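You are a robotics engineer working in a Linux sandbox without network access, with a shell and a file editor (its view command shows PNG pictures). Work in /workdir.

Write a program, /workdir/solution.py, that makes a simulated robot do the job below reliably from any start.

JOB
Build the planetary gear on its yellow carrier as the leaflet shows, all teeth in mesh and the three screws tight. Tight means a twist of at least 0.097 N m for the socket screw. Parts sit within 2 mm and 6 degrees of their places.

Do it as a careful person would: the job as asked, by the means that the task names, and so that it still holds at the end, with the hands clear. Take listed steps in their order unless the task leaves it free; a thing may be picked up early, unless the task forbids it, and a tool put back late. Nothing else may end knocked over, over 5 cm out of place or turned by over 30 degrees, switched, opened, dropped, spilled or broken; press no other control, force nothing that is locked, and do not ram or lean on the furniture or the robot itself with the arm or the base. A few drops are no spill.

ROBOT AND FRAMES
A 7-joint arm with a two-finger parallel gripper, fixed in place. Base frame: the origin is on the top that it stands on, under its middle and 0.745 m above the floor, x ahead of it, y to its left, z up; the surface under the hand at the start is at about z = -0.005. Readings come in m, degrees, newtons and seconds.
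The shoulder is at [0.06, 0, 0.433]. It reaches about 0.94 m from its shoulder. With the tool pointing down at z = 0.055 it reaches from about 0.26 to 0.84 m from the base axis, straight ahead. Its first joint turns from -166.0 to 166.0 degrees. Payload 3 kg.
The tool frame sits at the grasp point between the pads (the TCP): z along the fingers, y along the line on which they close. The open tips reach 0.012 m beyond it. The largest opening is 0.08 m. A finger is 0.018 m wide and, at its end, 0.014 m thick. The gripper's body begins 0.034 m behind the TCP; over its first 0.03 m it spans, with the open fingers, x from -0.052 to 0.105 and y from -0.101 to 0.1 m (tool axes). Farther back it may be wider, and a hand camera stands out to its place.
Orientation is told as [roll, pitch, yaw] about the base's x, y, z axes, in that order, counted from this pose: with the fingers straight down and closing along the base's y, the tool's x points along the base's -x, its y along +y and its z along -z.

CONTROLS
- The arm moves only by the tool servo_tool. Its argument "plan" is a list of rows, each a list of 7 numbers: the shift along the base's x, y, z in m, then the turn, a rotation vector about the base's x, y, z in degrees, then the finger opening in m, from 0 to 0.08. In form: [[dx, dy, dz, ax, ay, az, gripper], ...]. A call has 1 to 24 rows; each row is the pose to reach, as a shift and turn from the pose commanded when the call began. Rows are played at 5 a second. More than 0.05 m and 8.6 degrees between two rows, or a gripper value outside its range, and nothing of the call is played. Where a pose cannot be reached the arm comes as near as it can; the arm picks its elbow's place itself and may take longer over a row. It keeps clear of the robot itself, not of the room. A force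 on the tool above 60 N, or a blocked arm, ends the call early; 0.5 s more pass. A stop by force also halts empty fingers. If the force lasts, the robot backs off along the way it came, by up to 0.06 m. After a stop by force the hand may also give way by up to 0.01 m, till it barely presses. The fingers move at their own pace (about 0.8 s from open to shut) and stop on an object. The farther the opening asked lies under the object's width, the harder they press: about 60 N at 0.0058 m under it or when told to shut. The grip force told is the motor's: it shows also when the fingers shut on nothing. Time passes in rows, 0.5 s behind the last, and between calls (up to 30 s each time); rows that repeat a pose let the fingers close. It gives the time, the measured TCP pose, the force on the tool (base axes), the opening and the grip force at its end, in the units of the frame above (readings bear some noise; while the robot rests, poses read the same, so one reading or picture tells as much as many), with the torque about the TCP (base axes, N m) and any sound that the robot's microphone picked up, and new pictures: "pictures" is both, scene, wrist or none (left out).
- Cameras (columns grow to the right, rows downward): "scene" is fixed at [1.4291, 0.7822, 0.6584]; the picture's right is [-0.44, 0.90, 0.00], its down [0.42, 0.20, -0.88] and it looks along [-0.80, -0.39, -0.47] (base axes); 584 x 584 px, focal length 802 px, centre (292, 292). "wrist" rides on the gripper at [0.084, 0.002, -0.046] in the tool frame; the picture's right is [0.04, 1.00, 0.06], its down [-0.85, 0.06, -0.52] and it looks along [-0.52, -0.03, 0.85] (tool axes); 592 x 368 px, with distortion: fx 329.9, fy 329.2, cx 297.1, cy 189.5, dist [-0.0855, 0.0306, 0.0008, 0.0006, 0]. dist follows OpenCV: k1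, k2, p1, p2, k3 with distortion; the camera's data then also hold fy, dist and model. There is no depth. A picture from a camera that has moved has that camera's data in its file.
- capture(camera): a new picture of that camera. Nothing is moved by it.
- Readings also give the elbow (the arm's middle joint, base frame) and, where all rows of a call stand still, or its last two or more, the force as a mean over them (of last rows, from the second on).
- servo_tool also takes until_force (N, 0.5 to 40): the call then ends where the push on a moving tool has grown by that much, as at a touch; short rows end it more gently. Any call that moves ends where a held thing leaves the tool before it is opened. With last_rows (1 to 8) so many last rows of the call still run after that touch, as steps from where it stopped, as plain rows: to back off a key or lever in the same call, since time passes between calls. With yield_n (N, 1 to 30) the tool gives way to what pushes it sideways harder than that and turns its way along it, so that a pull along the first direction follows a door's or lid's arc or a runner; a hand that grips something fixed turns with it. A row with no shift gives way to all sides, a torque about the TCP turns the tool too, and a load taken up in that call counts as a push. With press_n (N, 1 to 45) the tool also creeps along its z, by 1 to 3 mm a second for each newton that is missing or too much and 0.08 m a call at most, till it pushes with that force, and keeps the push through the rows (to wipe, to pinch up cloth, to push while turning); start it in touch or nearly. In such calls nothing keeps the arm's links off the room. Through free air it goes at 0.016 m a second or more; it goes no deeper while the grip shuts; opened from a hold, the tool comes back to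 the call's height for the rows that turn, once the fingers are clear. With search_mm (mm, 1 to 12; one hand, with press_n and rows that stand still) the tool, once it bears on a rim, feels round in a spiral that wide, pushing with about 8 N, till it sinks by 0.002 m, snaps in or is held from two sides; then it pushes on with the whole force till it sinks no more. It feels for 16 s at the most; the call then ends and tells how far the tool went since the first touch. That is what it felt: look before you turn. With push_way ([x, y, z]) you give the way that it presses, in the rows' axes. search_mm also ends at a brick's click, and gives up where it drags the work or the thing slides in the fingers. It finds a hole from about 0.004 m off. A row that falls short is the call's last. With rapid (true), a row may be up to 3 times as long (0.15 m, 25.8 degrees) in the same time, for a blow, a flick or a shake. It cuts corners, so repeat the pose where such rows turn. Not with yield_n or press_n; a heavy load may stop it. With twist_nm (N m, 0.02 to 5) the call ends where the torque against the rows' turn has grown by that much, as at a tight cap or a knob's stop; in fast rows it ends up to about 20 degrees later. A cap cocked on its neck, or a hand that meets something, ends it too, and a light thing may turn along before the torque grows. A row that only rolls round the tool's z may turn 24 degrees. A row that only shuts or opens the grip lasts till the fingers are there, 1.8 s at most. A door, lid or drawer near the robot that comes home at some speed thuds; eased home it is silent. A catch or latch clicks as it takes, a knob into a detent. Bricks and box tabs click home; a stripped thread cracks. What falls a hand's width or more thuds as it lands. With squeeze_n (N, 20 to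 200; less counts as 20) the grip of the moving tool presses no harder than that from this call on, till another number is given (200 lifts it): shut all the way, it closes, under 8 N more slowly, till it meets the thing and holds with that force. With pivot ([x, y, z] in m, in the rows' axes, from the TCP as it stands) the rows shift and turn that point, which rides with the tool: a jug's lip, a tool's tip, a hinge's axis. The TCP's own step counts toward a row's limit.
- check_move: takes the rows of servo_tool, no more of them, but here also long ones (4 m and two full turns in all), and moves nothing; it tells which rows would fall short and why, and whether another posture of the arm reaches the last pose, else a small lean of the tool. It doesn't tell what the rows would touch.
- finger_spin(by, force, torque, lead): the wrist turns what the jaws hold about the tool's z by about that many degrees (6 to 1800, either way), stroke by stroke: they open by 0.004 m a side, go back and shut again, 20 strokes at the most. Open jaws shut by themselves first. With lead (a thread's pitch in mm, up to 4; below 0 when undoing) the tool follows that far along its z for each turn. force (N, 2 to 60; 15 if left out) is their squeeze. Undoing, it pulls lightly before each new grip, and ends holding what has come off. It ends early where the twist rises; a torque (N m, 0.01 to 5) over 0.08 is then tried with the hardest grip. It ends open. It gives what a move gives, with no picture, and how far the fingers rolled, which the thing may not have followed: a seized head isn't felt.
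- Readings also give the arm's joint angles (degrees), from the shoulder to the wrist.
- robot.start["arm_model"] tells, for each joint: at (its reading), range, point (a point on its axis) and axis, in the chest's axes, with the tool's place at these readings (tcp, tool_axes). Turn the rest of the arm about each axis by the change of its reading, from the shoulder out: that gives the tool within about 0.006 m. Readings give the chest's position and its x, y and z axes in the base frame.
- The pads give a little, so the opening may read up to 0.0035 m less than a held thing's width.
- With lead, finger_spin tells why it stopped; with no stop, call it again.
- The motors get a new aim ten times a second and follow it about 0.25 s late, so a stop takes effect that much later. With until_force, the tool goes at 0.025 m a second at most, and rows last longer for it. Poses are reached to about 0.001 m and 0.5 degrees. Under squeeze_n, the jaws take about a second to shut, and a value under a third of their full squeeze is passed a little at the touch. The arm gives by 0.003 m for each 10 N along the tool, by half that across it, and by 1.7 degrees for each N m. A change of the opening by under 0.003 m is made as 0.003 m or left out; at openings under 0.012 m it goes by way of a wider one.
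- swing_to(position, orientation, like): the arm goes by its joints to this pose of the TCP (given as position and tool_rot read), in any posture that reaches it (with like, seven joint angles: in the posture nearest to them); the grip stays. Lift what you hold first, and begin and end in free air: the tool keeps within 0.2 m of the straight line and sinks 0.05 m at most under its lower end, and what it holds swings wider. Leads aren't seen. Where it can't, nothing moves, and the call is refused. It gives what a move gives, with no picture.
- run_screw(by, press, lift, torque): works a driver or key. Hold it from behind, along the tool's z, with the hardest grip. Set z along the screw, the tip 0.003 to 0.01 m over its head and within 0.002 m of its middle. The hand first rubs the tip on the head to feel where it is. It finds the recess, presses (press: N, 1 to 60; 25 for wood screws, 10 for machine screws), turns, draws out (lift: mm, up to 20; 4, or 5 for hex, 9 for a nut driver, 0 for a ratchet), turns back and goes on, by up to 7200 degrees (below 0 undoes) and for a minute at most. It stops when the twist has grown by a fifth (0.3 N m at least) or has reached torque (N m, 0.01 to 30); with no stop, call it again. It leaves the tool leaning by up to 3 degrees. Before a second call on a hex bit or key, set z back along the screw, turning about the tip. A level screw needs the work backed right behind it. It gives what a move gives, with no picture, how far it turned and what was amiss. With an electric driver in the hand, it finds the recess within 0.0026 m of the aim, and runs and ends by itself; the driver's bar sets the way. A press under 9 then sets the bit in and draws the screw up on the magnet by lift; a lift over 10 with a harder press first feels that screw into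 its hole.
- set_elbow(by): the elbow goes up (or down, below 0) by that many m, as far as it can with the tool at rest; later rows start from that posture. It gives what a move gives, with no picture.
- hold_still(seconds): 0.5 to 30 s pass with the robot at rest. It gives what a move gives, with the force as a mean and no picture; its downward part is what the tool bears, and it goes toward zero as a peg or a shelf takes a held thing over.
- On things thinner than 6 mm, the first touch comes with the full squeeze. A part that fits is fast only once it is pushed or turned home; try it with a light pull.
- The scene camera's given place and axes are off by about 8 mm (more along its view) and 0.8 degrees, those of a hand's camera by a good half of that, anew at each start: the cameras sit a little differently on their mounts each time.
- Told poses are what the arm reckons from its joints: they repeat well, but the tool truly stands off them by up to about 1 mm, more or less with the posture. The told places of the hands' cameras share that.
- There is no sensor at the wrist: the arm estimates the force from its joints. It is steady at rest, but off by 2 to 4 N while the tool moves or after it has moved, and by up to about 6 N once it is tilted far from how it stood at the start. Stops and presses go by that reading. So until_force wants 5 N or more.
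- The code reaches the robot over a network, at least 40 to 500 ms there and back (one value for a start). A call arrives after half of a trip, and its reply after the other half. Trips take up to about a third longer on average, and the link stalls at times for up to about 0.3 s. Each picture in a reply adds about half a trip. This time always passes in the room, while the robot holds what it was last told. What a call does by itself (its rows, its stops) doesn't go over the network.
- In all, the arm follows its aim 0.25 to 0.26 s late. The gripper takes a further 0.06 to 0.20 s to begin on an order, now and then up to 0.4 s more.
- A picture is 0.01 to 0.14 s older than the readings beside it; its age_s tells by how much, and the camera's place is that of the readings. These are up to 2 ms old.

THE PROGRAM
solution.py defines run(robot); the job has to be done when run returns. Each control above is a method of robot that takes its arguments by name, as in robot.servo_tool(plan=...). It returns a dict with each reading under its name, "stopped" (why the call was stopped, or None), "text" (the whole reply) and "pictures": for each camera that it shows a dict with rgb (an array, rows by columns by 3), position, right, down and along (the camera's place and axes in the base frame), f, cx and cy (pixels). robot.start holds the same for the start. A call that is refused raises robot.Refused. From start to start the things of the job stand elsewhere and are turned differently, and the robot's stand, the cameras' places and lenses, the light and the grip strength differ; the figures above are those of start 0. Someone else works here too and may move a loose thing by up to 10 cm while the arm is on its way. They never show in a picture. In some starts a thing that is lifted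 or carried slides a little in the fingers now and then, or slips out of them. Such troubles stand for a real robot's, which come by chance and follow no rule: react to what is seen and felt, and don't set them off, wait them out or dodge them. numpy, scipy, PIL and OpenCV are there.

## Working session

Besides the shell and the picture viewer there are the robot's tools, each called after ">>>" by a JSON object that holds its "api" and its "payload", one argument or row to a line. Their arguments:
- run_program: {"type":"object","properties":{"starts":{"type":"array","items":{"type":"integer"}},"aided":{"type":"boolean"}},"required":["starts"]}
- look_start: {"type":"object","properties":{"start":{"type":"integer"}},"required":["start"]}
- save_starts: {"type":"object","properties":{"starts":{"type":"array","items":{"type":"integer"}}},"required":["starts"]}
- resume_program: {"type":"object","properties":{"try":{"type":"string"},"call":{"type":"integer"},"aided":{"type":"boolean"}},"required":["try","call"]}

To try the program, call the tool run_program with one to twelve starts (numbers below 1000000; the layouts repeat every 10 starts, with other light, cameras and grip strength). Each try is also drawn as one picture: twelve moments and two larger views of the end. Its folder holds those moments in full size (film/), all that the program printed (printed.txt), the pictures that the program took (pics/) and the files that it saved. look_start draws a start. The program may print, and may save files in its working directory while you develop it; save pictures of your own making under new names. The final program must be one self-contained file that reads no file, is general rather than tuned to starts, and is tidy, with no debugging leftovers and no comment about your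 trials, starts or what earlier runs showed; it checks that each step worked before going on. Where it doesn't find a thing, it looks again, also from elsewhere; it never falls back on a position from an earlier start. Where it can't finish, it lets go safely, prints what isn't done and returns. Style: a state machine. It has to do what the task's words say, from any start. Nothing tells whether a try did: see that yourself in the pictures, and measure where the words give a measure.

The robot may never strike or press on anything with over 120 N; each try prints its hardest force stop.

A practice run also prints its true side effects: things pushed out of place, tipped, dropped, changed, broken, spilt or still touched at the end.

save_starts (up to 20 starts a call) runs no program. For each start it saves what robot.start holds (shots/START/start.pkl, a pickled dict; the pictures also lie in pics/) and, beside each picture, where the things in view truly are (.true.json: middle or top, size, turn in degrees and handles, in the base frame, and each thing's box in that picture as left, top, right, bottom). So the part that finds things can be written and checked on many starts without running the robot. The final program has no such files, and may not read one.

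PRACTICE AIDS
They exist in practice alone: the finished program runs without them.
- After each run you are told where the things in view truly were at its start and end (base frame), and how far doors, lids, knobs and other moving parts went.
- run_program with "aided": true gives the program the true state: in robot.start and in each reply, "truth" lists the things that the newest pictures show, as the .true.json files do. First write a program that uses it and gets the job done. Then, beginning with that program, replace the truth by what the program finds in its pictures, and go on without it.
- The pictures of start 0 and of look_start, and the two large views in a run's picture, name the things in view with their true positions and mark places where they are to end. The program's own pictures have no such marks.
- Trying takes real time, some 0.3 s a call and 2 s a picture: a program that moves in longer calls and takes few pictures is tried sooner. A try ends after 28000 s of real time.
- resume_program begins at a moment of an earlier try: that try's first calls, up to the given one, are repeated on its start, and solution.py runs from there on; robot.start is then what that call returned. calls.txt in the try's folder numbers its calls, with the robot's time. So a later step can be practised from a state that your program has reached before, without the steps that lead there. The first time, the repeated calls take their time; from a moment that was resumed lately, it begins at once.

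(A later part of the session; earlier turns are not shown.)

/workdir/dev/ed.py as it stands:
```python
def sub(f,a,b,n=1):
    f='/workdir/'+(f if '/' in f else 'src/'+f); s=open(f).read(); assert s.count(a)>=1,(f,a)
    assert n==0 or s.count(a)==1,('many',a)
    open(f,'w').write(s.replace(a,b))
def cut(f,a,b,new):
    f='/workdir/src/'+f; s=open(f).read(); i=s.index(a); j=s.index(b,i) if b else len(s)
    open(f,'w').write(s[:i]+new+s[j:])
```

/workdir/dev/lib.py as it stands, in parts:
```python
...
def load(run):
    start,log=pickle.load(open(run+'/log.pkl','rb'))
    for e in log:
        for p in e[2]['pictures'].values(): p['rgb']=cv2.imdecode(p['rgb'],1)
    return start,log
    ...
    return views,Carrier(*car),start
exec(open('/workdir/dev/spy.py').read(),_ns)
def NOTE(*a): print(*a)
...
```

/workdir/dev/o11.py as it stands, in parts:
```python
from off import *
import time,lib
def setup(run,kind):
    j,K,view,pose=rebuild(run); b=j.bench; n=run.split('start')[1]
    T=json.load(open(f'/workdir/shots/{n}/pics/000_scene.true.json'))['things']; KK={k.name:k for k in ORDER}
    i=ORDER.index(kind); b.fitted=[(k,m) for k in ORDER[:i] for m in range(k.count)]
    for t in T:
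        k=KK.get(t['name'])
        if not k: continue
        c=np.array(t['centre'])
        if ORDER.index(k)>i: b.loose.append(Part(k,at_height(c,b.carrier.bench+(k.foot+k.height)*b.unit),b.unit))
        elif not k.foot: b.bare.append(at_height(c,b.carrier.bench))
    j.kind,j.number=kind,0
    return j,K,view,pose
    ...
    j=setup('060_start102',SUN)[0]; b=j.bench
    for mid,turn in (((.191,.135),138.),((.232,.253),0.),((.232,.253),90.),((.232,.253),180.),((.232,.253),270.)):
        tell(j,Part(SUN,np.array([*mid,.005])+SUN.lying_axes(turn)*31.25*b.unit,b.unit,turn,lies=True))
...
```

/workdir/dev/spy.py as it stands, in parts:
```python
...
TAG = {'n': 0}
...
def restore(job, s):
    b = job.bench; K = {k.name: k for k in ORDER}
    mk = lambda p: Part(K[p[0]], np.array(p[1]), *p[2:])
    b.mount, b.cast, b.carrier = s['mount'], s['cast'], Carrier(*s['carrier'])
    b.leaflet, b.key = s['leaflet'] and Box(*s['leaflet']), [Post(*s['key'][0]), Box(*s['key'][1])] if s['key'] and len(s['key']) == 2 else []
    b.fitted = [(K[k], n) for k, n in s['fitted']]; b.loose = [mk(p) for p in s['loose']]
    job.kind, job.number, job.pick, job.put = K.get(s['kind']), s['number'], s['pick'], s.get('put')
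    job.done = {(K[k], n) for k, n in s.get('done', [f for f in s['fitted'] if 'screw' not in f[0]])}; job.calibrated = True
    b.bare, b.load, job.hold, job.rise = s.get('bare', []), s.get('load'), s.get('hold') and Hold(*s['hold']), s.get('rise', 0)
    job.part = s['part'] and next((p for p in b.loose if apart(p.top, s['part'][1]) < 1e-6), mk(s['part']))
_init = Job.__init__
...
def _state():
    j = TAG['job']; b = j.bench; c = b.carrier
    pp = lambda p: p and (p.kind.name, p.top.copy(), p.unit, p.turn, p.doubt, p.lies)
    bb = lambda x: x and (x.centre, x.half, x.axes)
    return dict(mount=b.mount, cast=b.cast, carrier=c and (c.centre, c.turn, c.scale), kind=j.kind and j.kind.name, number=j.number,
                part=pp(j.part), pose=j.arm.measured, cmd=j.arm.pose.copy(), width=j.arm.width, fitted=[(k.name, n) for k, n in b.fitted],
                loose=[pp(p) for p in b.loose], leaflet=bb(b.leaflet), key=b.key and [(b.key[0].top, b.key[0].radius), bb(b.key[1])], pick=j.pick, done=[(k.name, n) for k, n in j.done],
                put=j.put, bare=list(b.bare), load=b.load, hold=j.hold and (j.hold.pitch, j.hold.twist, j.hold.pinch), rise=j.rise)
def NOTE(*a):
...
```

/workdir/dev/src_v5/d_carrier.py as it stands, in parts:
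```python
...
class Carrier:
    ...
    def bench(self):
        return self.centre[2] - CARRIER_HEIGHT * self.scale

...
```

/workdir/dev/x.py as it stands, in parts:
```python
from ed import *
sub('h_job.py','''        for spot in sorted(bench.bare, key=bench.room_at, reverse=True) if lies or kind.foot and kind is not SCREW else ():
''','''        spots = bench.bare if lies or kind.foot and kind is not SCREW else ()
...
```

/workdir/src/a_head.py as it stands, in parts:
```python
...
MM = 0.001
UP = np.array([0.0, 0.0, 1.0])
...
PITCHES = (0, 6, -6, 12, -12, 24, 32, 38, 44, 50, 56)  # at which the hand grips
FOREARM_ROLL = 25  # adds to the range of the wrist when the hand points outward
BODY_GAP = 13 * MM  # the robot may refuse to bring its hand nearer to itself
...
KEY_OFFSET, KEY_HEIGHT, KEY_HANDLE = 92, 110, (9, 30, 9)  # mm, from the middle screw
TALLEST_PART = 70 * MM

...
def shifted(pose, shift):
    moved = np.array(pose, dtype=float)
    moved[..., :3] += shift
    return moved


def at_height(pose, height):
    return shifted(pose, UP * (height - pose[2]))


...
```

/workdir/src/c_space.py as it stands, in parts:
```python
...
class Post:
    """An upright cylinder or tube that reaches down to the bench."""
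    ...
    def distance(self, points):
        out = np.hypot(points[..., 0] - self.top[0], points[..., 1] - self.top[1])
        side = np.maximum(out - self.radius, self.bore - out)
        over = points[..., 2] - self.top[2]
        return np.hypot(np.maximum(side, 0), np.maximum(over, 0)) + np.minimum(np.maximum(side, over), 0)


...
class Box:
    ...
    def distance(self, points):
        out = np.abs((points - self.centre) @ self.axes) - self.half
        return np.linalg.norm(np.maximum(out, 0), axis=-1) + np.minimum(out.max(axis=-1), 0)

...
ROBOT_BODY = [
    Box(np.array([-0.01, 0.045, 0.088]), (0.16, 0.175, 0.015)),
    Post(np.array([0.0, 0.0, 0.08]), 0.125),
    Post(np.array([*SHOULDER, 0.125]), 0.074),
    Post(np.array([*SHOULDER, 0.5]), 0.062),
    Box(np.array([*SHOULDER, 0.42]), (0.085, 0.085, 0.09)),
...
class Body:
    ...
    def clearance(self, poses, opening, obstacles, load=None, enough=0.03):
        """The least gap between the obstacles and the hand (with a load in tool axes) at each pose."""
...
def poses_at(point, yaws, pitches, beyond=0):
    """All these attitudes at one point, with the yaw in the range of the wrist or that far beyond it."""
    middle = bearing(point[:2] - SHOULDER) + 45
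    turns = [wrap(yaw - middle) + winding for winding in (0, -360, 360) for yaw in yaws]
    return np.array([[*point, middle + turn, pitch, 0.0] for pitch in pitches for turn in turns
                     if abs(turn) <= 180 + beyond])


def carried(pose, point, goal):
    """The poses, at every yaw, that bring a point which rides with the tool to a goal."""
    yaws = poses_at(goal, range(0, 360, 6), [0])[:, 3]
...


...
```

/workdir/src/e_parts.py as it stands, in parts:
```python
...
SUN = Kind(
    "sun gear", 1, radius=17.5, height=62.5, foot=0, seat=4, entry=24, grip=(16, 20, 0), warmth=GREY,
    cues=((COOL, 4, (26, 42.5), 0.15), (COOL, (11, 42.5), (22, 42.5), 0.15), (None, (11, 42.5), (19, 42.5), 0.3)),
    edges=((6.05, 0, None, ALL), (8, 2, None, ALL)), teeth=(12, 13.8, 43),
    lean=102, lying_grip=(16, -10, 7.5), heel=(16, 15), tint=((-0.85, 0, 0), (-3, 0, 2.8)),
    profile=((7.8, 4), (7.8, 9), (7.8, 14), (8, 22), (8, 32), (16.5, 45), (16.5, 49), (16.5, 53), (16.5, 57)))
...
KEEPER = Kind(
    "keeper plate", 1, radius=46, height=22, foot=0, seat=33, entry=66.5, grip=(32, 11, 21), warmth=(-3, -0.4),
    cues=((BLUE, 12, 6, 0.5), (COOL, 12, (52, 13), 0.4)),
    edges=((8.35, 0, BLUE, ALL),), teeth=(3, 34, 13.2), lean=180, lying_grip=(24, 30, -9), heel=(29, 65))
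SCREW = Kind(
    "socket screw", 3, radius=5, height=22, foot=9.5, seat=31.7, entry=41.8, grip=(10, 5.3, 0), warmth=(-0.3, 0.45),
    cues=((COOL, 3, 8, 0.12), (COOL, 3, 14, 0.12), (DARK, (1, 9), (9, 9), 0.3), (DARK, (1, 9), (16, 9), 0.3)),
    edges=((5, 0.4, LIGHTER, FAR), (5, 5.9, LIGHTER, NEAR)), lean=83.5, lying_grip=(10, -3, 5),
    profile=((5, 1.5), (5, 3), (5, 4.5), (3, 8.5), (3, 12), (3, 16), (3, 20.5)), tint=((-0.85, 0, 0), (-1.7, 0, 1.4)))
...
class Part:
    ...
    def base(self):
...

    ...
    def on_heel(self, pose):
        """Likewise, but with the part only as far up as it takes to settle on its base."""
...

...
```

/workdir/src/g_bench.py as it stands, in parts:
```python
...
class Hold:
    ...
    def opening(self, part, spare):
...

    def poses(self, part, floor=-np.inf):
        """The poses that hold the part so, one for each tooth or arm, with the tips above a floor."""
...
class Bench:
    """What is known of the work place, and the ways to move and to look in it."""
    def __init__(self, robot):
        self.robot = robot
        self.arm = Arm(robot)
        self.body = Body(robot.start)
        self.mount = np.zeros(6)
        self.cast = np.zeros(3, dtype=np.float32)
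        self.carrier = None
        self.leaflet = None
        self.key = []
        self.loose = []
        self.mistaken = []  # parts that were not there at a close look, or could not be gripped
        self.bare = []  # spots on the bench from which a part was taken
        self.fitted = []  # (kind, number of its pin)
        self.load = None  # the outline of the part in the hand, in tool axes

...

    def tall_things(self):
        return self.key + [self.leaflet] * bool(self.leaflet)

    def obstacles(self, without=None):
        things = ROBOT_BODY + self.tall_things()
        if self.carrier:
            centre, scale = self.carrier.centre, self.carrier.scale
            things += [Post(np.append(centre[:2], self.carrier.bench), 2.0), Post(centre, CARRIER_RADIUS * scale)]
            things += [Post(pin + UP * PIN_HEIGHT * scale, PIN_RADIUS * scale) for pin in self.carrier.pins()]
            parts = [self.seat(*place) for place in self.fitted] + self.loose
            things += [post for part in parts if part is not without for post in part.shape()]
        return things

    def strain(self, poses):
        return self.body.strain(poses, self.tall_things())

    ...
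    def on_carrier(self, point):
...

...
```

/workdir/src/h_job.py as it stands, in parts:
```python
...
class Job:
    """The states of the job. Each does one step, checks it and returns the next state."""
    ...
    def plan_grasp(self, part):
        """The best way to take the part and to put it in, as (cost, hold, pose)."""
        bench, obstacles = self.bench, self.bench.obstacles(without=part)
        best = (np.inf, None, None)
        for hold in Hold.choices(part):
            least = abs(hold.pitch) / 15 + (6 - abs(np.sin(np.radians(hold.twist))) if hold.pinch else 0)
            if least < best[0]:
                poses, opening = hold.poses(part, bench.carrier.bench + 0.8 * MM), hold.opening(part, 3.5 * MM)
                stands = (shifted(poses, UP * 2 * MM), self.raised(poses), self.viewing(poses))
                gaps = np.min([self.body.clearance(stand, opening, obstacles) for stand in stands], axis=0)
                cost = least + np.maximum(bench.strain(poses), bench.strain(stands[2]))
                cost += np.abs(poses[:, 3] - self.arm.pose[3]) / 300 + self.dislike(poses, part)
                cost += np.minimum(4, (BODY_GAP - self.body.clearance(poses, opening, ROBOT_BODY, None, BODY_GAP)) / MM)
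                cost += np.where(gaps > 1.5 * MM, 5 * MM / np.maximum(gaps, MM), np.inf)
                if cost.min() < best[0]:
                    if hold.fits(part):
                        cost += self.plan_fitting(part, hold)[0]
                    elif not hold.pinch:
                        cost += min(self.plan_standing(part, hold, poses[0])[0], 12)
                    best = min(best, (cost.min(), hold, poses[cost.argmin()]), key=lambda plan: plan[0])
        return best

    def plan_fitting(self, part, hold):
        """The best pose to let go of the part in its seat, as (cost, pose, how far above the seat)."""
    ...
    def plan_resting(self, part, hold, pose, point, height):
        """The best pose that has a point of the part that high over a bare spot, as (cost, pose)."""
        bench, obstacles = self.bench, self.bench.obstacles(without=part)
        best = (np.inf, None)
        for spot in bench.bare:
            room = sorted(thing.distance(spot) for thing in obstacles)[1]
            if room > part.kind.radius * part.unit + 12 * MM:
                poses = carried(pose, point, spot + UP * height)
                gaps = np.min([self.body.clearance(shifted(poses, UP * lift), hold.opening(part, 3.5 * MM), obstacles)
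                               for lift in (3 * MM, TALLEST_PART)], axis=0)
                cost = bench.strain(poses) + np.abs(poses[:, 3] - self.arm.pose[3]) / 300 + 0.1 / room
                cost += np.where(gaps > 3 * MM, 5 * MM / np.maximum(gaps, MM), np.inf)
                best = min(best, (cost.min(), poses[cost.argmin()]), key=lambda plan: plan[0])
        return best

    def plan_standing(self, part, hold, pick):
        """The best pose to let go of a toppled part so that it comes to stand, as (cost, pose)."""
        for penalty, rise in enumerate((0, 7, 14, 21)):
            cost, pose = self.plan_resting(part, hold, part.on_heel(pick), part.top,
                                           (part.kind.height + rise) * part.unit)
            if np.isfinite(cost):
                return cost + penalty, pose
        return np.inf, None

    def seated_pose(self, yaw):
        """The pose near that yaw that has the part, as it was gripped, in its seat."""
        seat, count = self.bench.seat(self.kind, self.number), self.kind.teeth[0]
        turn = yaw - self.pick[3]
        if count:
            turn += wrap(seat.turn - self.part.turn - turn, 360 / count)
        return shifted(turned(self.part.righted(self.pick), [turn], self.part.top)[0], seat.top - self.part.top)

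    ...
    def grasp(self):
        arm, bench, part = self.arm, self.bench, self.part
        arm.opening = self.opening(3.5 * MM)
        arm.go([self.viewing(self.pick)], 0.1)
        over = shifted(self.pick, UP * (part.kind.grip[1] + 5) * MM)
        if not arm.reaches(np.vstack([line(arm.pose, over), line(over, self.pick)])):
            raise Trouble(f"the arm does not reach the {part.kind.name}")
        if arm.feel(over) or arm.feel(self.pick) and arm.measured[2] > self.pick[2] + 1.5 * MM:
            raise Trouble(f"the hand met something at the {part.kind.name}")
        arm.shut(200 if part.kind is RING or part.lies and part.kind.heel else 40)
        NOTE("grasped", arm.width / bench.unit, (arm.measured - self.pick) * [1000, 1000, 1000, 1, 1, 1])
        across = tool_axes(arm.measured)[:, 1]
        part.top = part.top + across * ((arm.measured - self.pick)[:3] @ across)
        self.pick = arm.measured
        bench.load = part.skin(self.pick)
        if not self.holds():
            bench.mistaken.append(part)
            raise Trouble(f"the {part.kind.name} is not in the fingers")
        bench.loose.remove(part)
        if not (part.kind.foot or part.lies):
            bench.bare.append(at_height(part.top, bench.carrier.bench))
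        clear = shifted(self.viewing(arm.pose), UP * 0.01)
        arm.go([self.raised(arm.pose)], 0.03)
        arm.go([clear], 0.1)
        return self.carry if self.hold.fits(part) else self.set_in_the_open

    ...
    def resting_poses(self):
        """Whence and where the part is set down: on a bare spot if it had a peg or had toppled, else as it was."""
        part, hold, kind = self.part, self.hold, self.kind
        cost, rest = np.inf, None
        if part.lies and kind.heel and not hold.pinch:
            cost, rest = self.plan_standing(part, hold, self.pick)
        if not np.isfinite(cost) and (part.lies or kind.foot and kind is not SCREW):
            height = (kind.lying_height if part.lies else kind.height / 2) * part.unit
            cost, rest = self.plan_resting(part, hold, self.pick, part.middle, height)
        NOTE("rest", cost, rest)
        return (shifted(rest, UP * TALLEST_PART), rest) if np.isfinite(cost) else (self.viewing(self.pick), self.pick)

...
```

```bash
cd /workdir/dev && python3 - <<'EOF'
from ed import *
sub('g_bench.py','''        self.fitted = []  #''','''        self.pegs = []  # from which a part was taken, with the board round them
        self.fitted = []  #''')
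sub('g_bench.py','''        things = ROBOT_BODY + self.tall_things()
''','''        things = ROBOT_BODY + self.tall_things() + (self.pegs if without and without.lies else [])
''')
sub('g_bench.py','''    def tall_things(self):''','''    def vacate(self, part):
        """Notes what is left where a part has been taken."""
        self.loose.remove(part)
        spot = at_height(part.top, self.carrier.bench)
        if not (part.lies or self.on_carrier(spot)):
            if part.base[2] > spot[2] + 5 * MM:
                self.pegs += [Post(spot + UP * height * self.unit, radius * self.unit) for radius, height in PEG]
            else:
                self.bare.append(spot)

    def tall_things(self):''')
sub('a_head.py','TALLEST_PART =','PEG = ((9, 22), (42, 8))  # mm; the radius and height of a peg, and of the board round it\nTALLEST_PART =')
sub('a_head.py','FOREARM_ROLL =','FLATTEST = 75  # the pitch beyond which the wrist comes too near the bench\nFOREARM_ROLL =')
sub('h_job.py','''        bench.loose.remove(part)
        if not (part.kind.foot or part.lies):
            bench.bare.append(at_height(part.top, bench.carrier.bench))
''','''        bench.vacate(part)
''')
sub('e_parts.py','heel=(16, 15)','heel=(16, 18)')
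sub('h_job.py','''                    elif not hold.pinch:
                        cost += min(self.plan_standing(part, hold, poses[0])[0], 12)
''','''                    elif part.kind.heel:
                        cost += min(self.plan_standing(part, hold, poses[0])[0], 20)
''')
cut('h_job.py','        for penalty, rise in enumerate((0, 7, 14, 21)):','    def seated_pose','''        if part.lies and part.kind.heel and not hold.pinch and abs(part.on_heel(pick)[4]) < FLATTEST:
            for rise in (0, 7, 14, 21):
                height = (part.kind.height + rise) * part.unit
                cost, pose = self.plan_resting(part, hold, part.on_heel(pick), part.top, height)
                if np.isfinite(cost):
                    return cost + rise / 5, pose
        return np.inf, None

''')
sub('h_job.py','''        cost, rest = np.inf, None
        if part.lies and kind.heel and not hold.pinch:
            cost, rest = self.plan_standing(part, hold, self.pick)
''','''        cost, rest = self.plan_standing(part, hold, self.pick)
''')
sub('h_job.py','part.unit + 12 * MM:','part.unit + 6 * MM:')
sub('dev/o11.py','''        elif not k.foot: b.bare.append(at_height(c,b.carrier.bench))
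''','''        else:
            p=Part(k,at_height(c,b.carrier.bench+(k.foot+k.height)*b.unit),b.unit); b.loose.append(p); b.vacate(p)
''')
sub('dev/spy.py',"    job.part = s['part']","    b.pegs = [Post(*p) for p in s.get('pegs', [])]\n    job.part = s['part']")
sub('dev/spy.py',"put=j.put,","put=j.put, pegs=[(p.top, p.radius) for p in b.pegs],")
EOF
time python3 o11.py
```

```text
138 34.2 (-12, 30, -6.5) [  0.2     0.133   0.005 168.    -12.      0.   ] [  0.215   0.134   0.006 204.    -12.      0.   ] 8s
0 5.3 (-12, 180, 0.0) [  0.256   0.253   0.005 180.    -12.      0.   ] [ 0.194  0.13   0.05   0.    72.     0.   ] 3s
90 5.6 (-12, 180, 0.0) [  0.232   0.277   0.005 270.    -12.      0.   ] [ 0.194  0.13   0.05   0.    72.     0.   ] 4s
180 22.2 (0, 180, 0.0) [ 0.211  0.253  0.004 -0.     0.     0.   ] [  0.211   0.257   0.004 -12.      0.      0.   ] 8s
270 24.5 (32, 180, 0.0) [ 0.232  0.231  0.006 90.    32.     0.   ] [ 0.217  0.237  0.007 48.    32.     0.   ] 8s
111 20.9 (0, 0, 0.0) [ 0.397  0.243  0.013 -8.6    0.     0.   ] [0.667 0.198 0.013 0.    0.    0.   ] 1s
50 20.8 (0, 0, 0.0) [  0.378   0.221   0.013 -70.      0.      0.   ] [0.667 0.198 0.013 0.    0.    0.   ] 2s
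0 11.7 (56, 0, 0.0) [  0.621   0.228   0.014 120.     56.      0.   ] [  0.638   0.198   0.068 132.    -59.      0.   ] 4s
60 11.3 (56, 0, 0.0) [  0.655   0.168   0.014 -60.     56.      0.   ] [  0.638   0.198   0.068 132.    -59.      0.   ] 4s
real	0m39.977s
user	0m40.072s
sys	0m0.062s
```

```bash
cd /workdir/dev && python3 - <<'EOF'
from ed import *
sub('g_bench.py','''    def strain(self, poses):''','''    def bare_spots(self, part):
        """The roomiest spots for a part, where others were or from there toward the carrier, as (room, spot)."""
        obstacles, middle = self.obstacles(without=part), at_height(self.carrier.centre, self.carrier.bench)
        spots = [spot + (middle - spot) * way for spot in self.bare for way in (0, 0.2, 0.4) if part.lies or not way]
        rooms = [(sorted(thing.distance(spot) for thing in obstacles)[1], spot) for spot in spots]
        rooms.sort(key=lambda place: -place[0])
        return [(room, spot) for room, spot in rooms[:4] if room > part.kind.radius * part.unit + 6 * MM]

    def strain(self, poses):''')
cut('h_job.py','        for spot in bench.bare:\n            room =','        return best\n\n    def plan_standing','''        for room, spot in bench.bare_spots(part):
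            poses = carried(pose, point, spot + UP * height)
            gaps = np.min([self.body.clearance(shifted(poses, UP * lift), hold.opening(part, 3.5 * MM), obstacles)
                           for lift in (3 * MM, TALLEST_PART)], axis=0)
            cost = bench.strain(poses) + np.abs(poses[:, 3] - self.arm.pose[3]) / 300 + 0.1 / room
            cost += np.where(gaps > 3 * MM, 5 * MM / np.maximum(gaps, MM), np.inf)
            cost += 0.1 / ROBOT_BODY[0].distance(at_height(spot, ROBOT_BODY[0].centre[2])).clip(MM)
            best = min(best, (cost.min(), poses[cost.argmin()]), key=lambda plan: plan[0])
''')
sub('dev/o11.py',"((.232,.253),0.),((.232,.253),90.),((.232,.253),180.),((.232,.253),270.)","*[((.247,.289),t) for t in range(0,360,60)]")
EOF
time python3 o11.py; cat sb1.py; for s in 102:566 103:921 108:707 109:994; do grep -A1 -B2 "^${s#*:} " ../runs/060_start${s%:*}/calls.txt | tr '\n' ';'; echo; done
```

```text
138 34.2 (-12, 30, -6.5) [  0.2     0.133   0.005 168.    -12.      0.   ] [  0.238   0.289   0.006  -6.    -12.      0.   ] 8s
0 22.4 (-6, 0, 0.0) [ 0.267  0.289  0.004  0.    -6.     0.   ] [  0.265   0.28    0.005 -24.     -6.      0.   ] 8s
60 10.2 (32, 0, 0.0) [ 0.257  0.307  0.006 60.    32.     0.   ] [  0.235   0.286   0.054 192.    -52.      0.   ] 10s
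120 7.6 (-12, 180, 0.0) [  0.235   0.31    0.005 -60.    -12.      0.   ] [ 0.194  0.13   0.05   0.    72.     0.   ] 10s
180 11.9 (-12, 180, 0.0) [  0.223   0.289   0.005   0.    -12.      0.   ] [ 0.194  0.13   0.05   0.    72.     0.   ] 10s
240 22.2 (0, 180, 0.0) [ 0.236  0.271  0.004 60.     0.     0.   ] [0.226 0.289 0.004 0.    0.    0.   ] 8s
300 7.3 (-12, 180, 0.0) [  0.259   0.268   0.005 120.    -12.      0.   ] [ 0.194  0.13   0.05   0.    72.     0.   ] 10s
111 20.9 (0, 0, 0.0) [ 0.397  0.243  0.013 -8.6    0.     0.   ] [0.667 0.198 0.013 0.    0.    0.   ] 1s
50 20.8 (0, 0, 0.0) [  0.378   0.221   0.013 -70.      0.      0.   ] [0.667 0.198 0.013 0.    0.    0.   ] 2s
0 11.9 (56, 0, 0.0) [  0.621   0.228   0.014 120.     56.      0.   ] [  0.638   0.198   0.068 132.    -59.      0.   ] 4s
60 11.6 (56, 0, 0.0) [  0.655   0.168   0.014 -60.     56.      0.   ] [  0.638   0.198   0.068 132.    -59.      0.   ] 4s
_f1 = Job.find_carrier
def _f2(self):
    s = _f1(self); self.setbacks = 1; return s
Job.find_carrier = _f2
564 871.5 s check_move;565 873.4 s servo_tool;566 873.5 s capture;567 873.7 s check_move;
919 1676.5 s servo_tool;920 1678.0 s servo_tool;921 1678.2 s capture;922 1678.6 s check_move;
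705 1137.2 s check_move;706 1139.2 s servo_tool;707 1139.4 s capture;708 1139.8 s check_move;
992 1925.8 s servo_tool;993 1927.8 s servo_tool;994 1928.1 s capture;995 1928.7 s check_move;
real	1m12.795s
user	1m12.812s
sys	0m0.074s
```

```bash
cd /workdir/dev && python3 - <<'EOF'
from ed import *
sub('a_head.py','FLATTEST = 75','FLATTEST = 80')
sub('e_parts.py','heel=(16, 18)','heel=(16, 20)')
sub('h_job.py','''            cost = bench.strain(poses) + np.abs(poses[:, 3] - self.arm.pose[3]) / 300 + 0.1 / room
''','''            turn = np.abs(poses[:, 3] - pose[3])
            cost = bench.strain(poses) + turn / 300 + 1.5 * part.lies * (turn < 45) + 0.1 / room
''')
EOF
cat > mkres2.py <<'EOF'
from o11 import *
out={}
for run,call,kind,turn in (('060_start102',566,SUN,None),('060_start103',921,SCREW,-41),('060_start108',707,KEEPER,None),('060_start109',994,SCREW,-3)):
    j,K,view,pose=setup(run,kind); b=j.bench
    if kind is SCREW:
        top,key=pickle.load(open(f'../runs/{run}/scr.pkl','rb')); b.key=[Post(*key[0]),Box(*key[1])]; b.loose=[Part(SCREW,top+UP*MM,b.unit)]
        b.fitted+=[(SCREW,0),(SCREW,1)]; b.carrier.turn=turn; b.carrier.centre[:2]={'103':(.534,.084),'109':(.423,.392)}[run[-3:]]
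    j.done=set(b.fitted); lib.TAG['job']=j; j.arm.pose=pose(call)
    p=j.arm.pose; p[3]=poses_at(p[:3],[p[3]],[0])[0,3]
    out[run]=(lib._state(),j.robot.start,'choose_part' if kind is SCREW else 'find_carrier_again'); print(p)
pickle.dump(out,open('res2.pkl','wb'))
EOF
sed -i 's/^import time,lib/import time,lib/' o11.py; python3 mkres2.py; cat > res2.py <<'EOF'


import pickle as _p
_ALL = _p.load(open('/workdir/dev/res2.pkl', 'rb'))
_b = Bench.__init__
def _bi(self, robot):
    global _S, _ST, _STATE, _LAST
    _LAST = robot.hold_still(seconds=0.5)
    _S, _ST, _STATE = min(_ALL.values(), key=lambda v: np.linalg.norm(v[0]['cmd'][:3] - _LAST['position']))
    robot.start = _ST
    _b(self, robot)
Bench.__init__ = _bi
_fc = Job.find_carrier
def _first(self):
    Job.find_carrier = _fc
    restore(self, _S)
    self.arm.reading, self.arm.pose, self.arm.opening = _LAST, _S['cmd'], min(_LAST['opening'], 0.08)
    self.arm.pose = self.arm.measured
    self.setbacks = int(_STATE != 'choose_part')
    return self.succeed if _STATE == 'choose_part' and not setattr(self, 'number', 1) else getattr(self, _STATE)
Job.find_carrier = _first
_cp = Job.choose_part
def _stop(self):
    return self.stand_clear if _S['kind'] != 'socket screw' and any(k.name == _S['kind'] for k, n in self.done) else _cp(self)
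Job.choose_part = _stop
EOF
cd .. && ./build.sh dev dev/res2.py
```

```text
[ 0.3408  0.4258  0.2475 29.7778 30.3572  0.0187]
[ 0.5551  0.1087  0.0673 35.3233  0.081   0.1743]
[ 0.5091  0.1494  0.2362 74.8356 40.0734  0.1489]
[ 0.425   0.4236  0.0686 72.8465 -0.1637 -0.1464]
2117 solution.py
```

>>> {"api": "resume_program", "payload": {
  "try": "060_start102",
  "call": 566
}}

```text
start 102: the program ran to its end; ended at 1457 s after 325 calls; force stops 0; side effects: none; picture: runs/062_start102/film.png
truly, at the start (base frame, m): thrust washer middle [0.429, 0.231, 0.01], turned 89.0 degrees; thrust washer middle [0.371, 0.233, 0.01], turned -105.0 degrees; thrust washer middle [0.313, 0.233, 0.01], turned 67.0 degrees; needle bearing middle [0.422, 0.153, 0.01], turned -175.0 degrees; needle bearing middle [0.39, 0.176, 0.01], turned 172.0 degrees; needle bearing middle [0.305, 0.166, 0.01], turned 38.0 degrees; planet gear middle [0.436, 0.105, 0.01], turned -90.0 degrees; planet gear middle [0.368, 0.109, 0.01], turned -102.0 degrees; planet gear middle [0.31, 0.111, 0.01], turned -135.0 degrees; spacer collar middle [0.423, 0.046, 0.012], turned 88.0 degrees; spacer collar middle [0.366, 0.048, 0.012], turned 150.0 degrees; spacer collar middle [0.309, 0.05, 0.012], turned -11.0 degrees; thrust button middle [0.232, 0.253, -0.005], turned 111.0 degrees; sun gear middle [0.207, 0.13, 0.023], turned 44.0 degrees; ring gear middle [0.399, 0.577, 0.003], turned 93.0 degrees; keeper plate middle [0.225, 0.595, 0.002], turned 68.0 degrees
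truly, at the end (base frame, m): thrust washer middle [0.308, 0.467, 0.014], turned 51.0 degrees; needle bearing middle [0.308, 0.467, 0.026], turned -157.0 degrees; needle bearing middle [0.339, 0.415, 0.026], turned 177.0 degrees; needle bearing middle [0.278, 0.414, 0.026], turned 44.0 degrees; planet gear middle [0.339, 0.415, 0.026], turned -76.0 degrees; planet gear middle [0.308, 0.468, 0.026], turned -101.0 degrees; planet gear middle [0.278, 0.414, 0.026], turned -53.0 degrees; spacer collar middle [0.423, 0.046, 0.012], turned 88.0 degrees; spacer collar middle [0.366, 0.048, 0.012], turned 150.0 degrees; spacer collar middle [0.309, 0.05, 0.012], turned -11.0 degrees; sun gear middle [0.308, 0.433, 0.048], turned -180.0 degrees; ring gear middle [0.399, 0.577, 0.003], turned 93.0 degrees; keeper plate middle [0.225, 0.595, 0.002], turned 68.0 degrees; socket screw middle [0.427, 0.751, 0.01], turned 20.0 degrees; socket screw middle [0.391, 0.755, 0.01], turned -134.0 degrees; socket screw middle [0.356, 0.758, 0.01], turned -179.0 degrees
Not done, because the sun gear cannot be gripped as it is needed: 1 x ring gear not fitted; 3 x spacer collar not fitted; 1 x keeper plate not fitted; 3 x socket screw not tight
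```

```bash
cd /workdir; d=$(ls -d runs/* | tail -1); echo $d; grep -v "stock \(ring\|keeper\|spacer\|socket\)\| key \|elbow" $d/notes.txt | cut -c1-190 | head -70
```

```text
runs/062_start102
4 carrier 0.13 0 (array([ 1.532, 1.76, -0.2635]), 0.3609)
22 stock sun gear [0.2033 0.1262 0.0554] 
40 stock sun gear [0.2058 0.1225 0.0554] 
40 ===== sun gear 0
40 plan 2.792 Hold(pitch=32, twist=15, pinch=0.0) [ 0.205 0.1222 0.0494 15. 32. 0. ]
46 measure sun gear [0.205 0.1191 0.0434] moved [ -0.7777 -3.307 -11.96] alike 0.71 support 0.6 11.3 0.19 
46 TROUBLE the sun gear is not where it was
52 carrier 0.13 0 (array([ 0.191 , -0.1001, 0.0013]), -0.0225)
70 stock sun gear [ 0.1675 0.156 -0.0014] 139.4
88 stock sun gear [ 0.168 0.1569 -0.0015] 138.0
88 ===== sun gear 0
88 plan 34.05 Hold(pitch=-12, twist=30, pinch=-6.5) [ 0.2003 0.1339 0.005 168. -12. 0. ]
94 lying sun gear [ 0.1651 0.1546 -0.0013] moved [-2.899 -2.291 0.18 ] 142.0 0.67
94 replan 33.56 Hold(pitch=-12, twist=30, pinch=-6.5) [ 0.1989 0.1339 0.005 172. -12. 0. ]
99 grasped 15.66 [ 0.103 0.4121 0.4523 -0.0206 0.1 -0.0979]
102 ! back_away {'would fall short': 'row 5, 6, 7, 8 (row 5: joint 4 at its end (1 is at the shoulder); short by 0.011 m and 0.0 degrees; another posture of the arm reaches the last pose)'}
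103 ! back_away {'would fall short': 'row 5, 6, 7 (row 5: joint 4 at its end (1 is at the shoulder); short by 0.004 m and 0.0 degrees; another posture of the arm reaches the last pose)'}
104 ! back_away {'would fall short': 'row 5 (row 5: joint 4 at its end (1 is at the shoulder); short by 0.004 m and 0.0 degrees; another posture of the arm reaches the last pose)'}
106 rest 4.813 [ 0.2526 0.2816 0.0056 126. -11.9 -0.0979]
107 ! let_go {'out of reach, approached as far as the arm can': 'row 1'}
115 TROUBLE the sun gear cannot be gripped as it is needed
121 carrier 0.13 0 (array([-0.1051, 0.1583, -0.3559]), 0.0362)
122 ! look_down_at {'out of reach, approached as far as the arm can': 'row 1'}
132 ! look_down_at {'out of reach, approached as far as the arm can': 'row 1'}
136 ! look_down_at {'out of reach, approached as far as the arm can': 'row 1'}
142 stock sun gear [0.2659 0.275 0.0554] 
146 ! look_down_at {'out of reach, approached as far as the arm can': 'row 1'}
153 ! look_down_at {'out of reach, approached as far as the arm can': 'row 1'}
162 stock sun gear [0.2684 0.275 0.0554] 
162 ===== sun gear 0
162 plan 0.5378 Hold(pitch=0, twist=15, pinch=0.0) [ 0.2684 0.275 0.0467 75. 0. 0. ]
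163 ! look_at_part {'out of reach, approached as far as the arm can': 'row 1'}
169 measure sun gear [0.2743 0.2691 0.0421] moved [ 5.939 -5.957 -13.29] alike 0.3 support 0.54 13.2 0.23 
169 TROUBLE the sun gear is not where it was
175 carrier 0.13 0 (array([ 0.036 , -0.2258, -0.344 ]), 0.016)
176 ! look_down_at {'out of reach, approached as far as the arm can': 'row 1'}
186 ! look_down_at {'out of reach, approached as far as the arm can': 'row 1'}
190 ! look_down_at {'out of reach, approached as far as the arm can': 'row 1'}
196 stock sun gear [ 0.2396 0.3102 -0.0012] 130.0
200 ! look_down_at {'out of reach, approached as far as the arm can': 'row 1'}
207 ! look_down_at {'out of reach, approached as far as the arm can': 'row 1'}
216 stock sun gear [ 0.2376 0.3114 -0.0015] 129.6
216 ===== sun gear 0
216 plan 8.634 Hold(pitch=-12, twist=180, pinch=0.0) [ 0.2426 0.3053 0.005 -50.4 -12. 0. ]
217 ! look_at_part {'out of reach, approached as far as the arm can': 'row 1'}
223 lying sun gear [ 0.2347 0.3143 -0.0013] moved [-2.942 2.965 0.18 ] 130.6 0.76
223 replan 8.466 Hold(pitch=-12, twist=180, pinch=0.0) [ 0.2398 0.3084 0.005 -49.4 -12. 0. ]
228 grasped 14.98 [ 0.1884 0.0282 0.3523 -0.0211 -0.2 -0.0977]
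232 rest 3.836 [ 0.1916 0.13 0.0502 0. 69.8 -0.0977]
233 ! let_go {'out of reach, approached as far as the arm can': 'row 1'}
241 TROUBLE the sun gear cannot be gripped as it is needed
245 ! look_down_at {'out of reach, approached as far as the arm can': 'row 1'}
248 carrier 0.13 0 (array([-0.3069, 0.3223, -0.3327]), -0.002)
258 ! look_down_at {'out of reach, approached as far as the arm can': 'row 1'}
262 ! look_down_at {'out of reach, approached as far as the arm can': 'row 1'}
268 stock sun gear [0.2094 0.1314 0.0554] 
272 ! look_down_at {'out of reach, approached as far as the arm can': 'row 1'}
279 ! look_down_at {'out of reach, approached as far as the arm can': 'row 1'}
283 ! look_down_at {'out of reach, approached as far as the arm can': 'row 1'}
289 stock sun gear [0.2094 0.1314 0.0554] 
289 ===== sun gear 0
289 plan 3.142 Hold(pitch=24, twist=15, pinch=0.0) [ 0.2066 0.1321 0.0491 -15. 24. 0. ]
295 measure sun gear [0.2079 0.13 0.0549] moved [-1.427 -1.371 -0.4941] alike 0.97 support 1.51 -7.2 0.69 
295 replan 4.496 Hold(pitch=24, twist=15, pinch=0.0) [ 0.2051 0.1296 0.0486 7.802 24. 0. ]
300 grasped 16.05 [-0.2666 -0.1961 0.0643 0.057 0. 0.0914]
302 fitting 0.2334 [ 0.3053 0.4318 0.074 15.96 24. 0. ] 0.0
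303 ! look_at_carrier {'out of reach, approached as far as the arm can': 'row 1'}
306 carrier 0.02 0 (array([-0.0444, -0.5291, -0.3446]), -0.0256)
311 inserted True [-0.3033 0.0924 -0.5229 -0.1342 -0.4 0.0003]
316 carrier 0.02 0 (array([ 0.0458, 0.3847, -0.5245]), 0.0195)
```

```bash
cd /workdir && ls && ls src dev && wc -l src/* && cat build.sh && cat dev/res2.py | head -80 && ls runs | tail -20
```

```text
build.sh
dev
mont.py
nv.sh
pics
runs
shots
solution.py
src
start0
v
dev:
cache.pkl
cache.py
cal0.npy
calls.py
dr.py
dr2.py
dr3.py
dr4.py
drops.pkl
dset.py
ed.py
exp.py
exp1.py
exp2.py
exp3.py
exp4.py
fin.py
fl.py
fl2.py
fl3.py
fl4.py
fl5.py
flips.pkl
g0.py
g1.py
g2.py
g3.py
g4.py
g5.py
k1.py
layouts.pkl
layouts2.pkl
leaf.pkl
lib.py
ly.py
ly2.py
m1.py
m2.py
m3.py
m4.py
m5.py
m6.py
mkres.py
mkres2.py
mset.pkl
mset.py
nt.sh
o1.py
o10.py
o11.py
o2.py
o3.py
o4.py
o5.py
o6.py
o7.py
o8.py
o9.py
off.py
p1.py
p53.py
pics.py
res.pkl
res.py
res2.pkl
res2.py
rp.py
s1.py
s2.py
s3.py
s4.py
s5.py
s6.py
s7.py
sb1.py
slips.py
sm.py
spy.py
src_v1
src_v2
src_v3
src_v4
src_v5
st.py
sv
sv.py
t1.py
t_survey.py
ts.py
tw.py
unused.py
v81.py
v88.py
x.py

src:
a_head.py
b_view.py
c_space.py
d_carrier.py
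e_parts.py
e_side.py
e_tleaf.py
f_arm.py
g_bench.py
h_job.py
   129 src/a_head.py
   136 src/b_view.py
   203 src/c_space.py
   140 src/d_carrier.py
   278 src/e_parts.py
    61 src/e_side.py
    61 src/e_tleaf.py
   137 src/f_arm.py
   295 src/g_bench.py
   571 src/h_job.py
  2011 total
#!/bin/bash
# build.sh dev [extra files] | final
cd /workdir
if [ "$1" = final ]; then cat src/*.py | grep -v '^ *NOTE(\|^ *TRUE(' > solution.py
else shift; cat src/*.py "$@" dev/spy.py > solution.py; fi
python3 -c "import ast;ast.parse(open('solution.py').read())"; wc -l solution.py


import pickle as _p
_ALL = _p.load(open('/workdir/dev/res2.pkl', 'rb'))
_b = Bench.__init__
def _bi(self, robot):
    global _S, _ST, _STATE, _LAST
    _LAST = robot.hold_still(seconds=0.5)
    _S, _ST, _STATE = min(_ALL.values(), key=lambda v: np.linalg.norm(v[0]['cmd'][:3] - _LAST['position']))
    robot.start = _ST
    _b(self, robot)
Bench.__init__ = _bi
_fc = Job.find_carrier
def _first(self):
    Job.find_carrier = _fc
    restore(self, _S)
    self.arm.reading, self.arm.pose, self.arm.opening = _LAST, _S['cmd'], min(_LAST['opening'], 0.08)
    self.arm.pose = self.arm.measured
    self.setbacks = int(_STATE != 'choose_part')
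    return self.succeed if _STATE == 'choose_part' and not setattr(self, 'number', 1) else getattr(self, _STATE)
Job.find_carrier = _first
_cp = Job.choose_part
def _stop(self):
    return self.stand_clear if _S['kind'] != 'socket screw' and any(k.name == _S['kind'] for k, n in self.done) else _cp(self)
Job.choose_part = _stop
059_start90
059_start91
059_start92
059_start93
059_start95
059_start96
059_start97
059_start98
059_start99
060_start100
060_start101
060_start102
060_start103
060_start104
060_start105
060_start106
060_start107
060_start108
060_start109
062_start102
```

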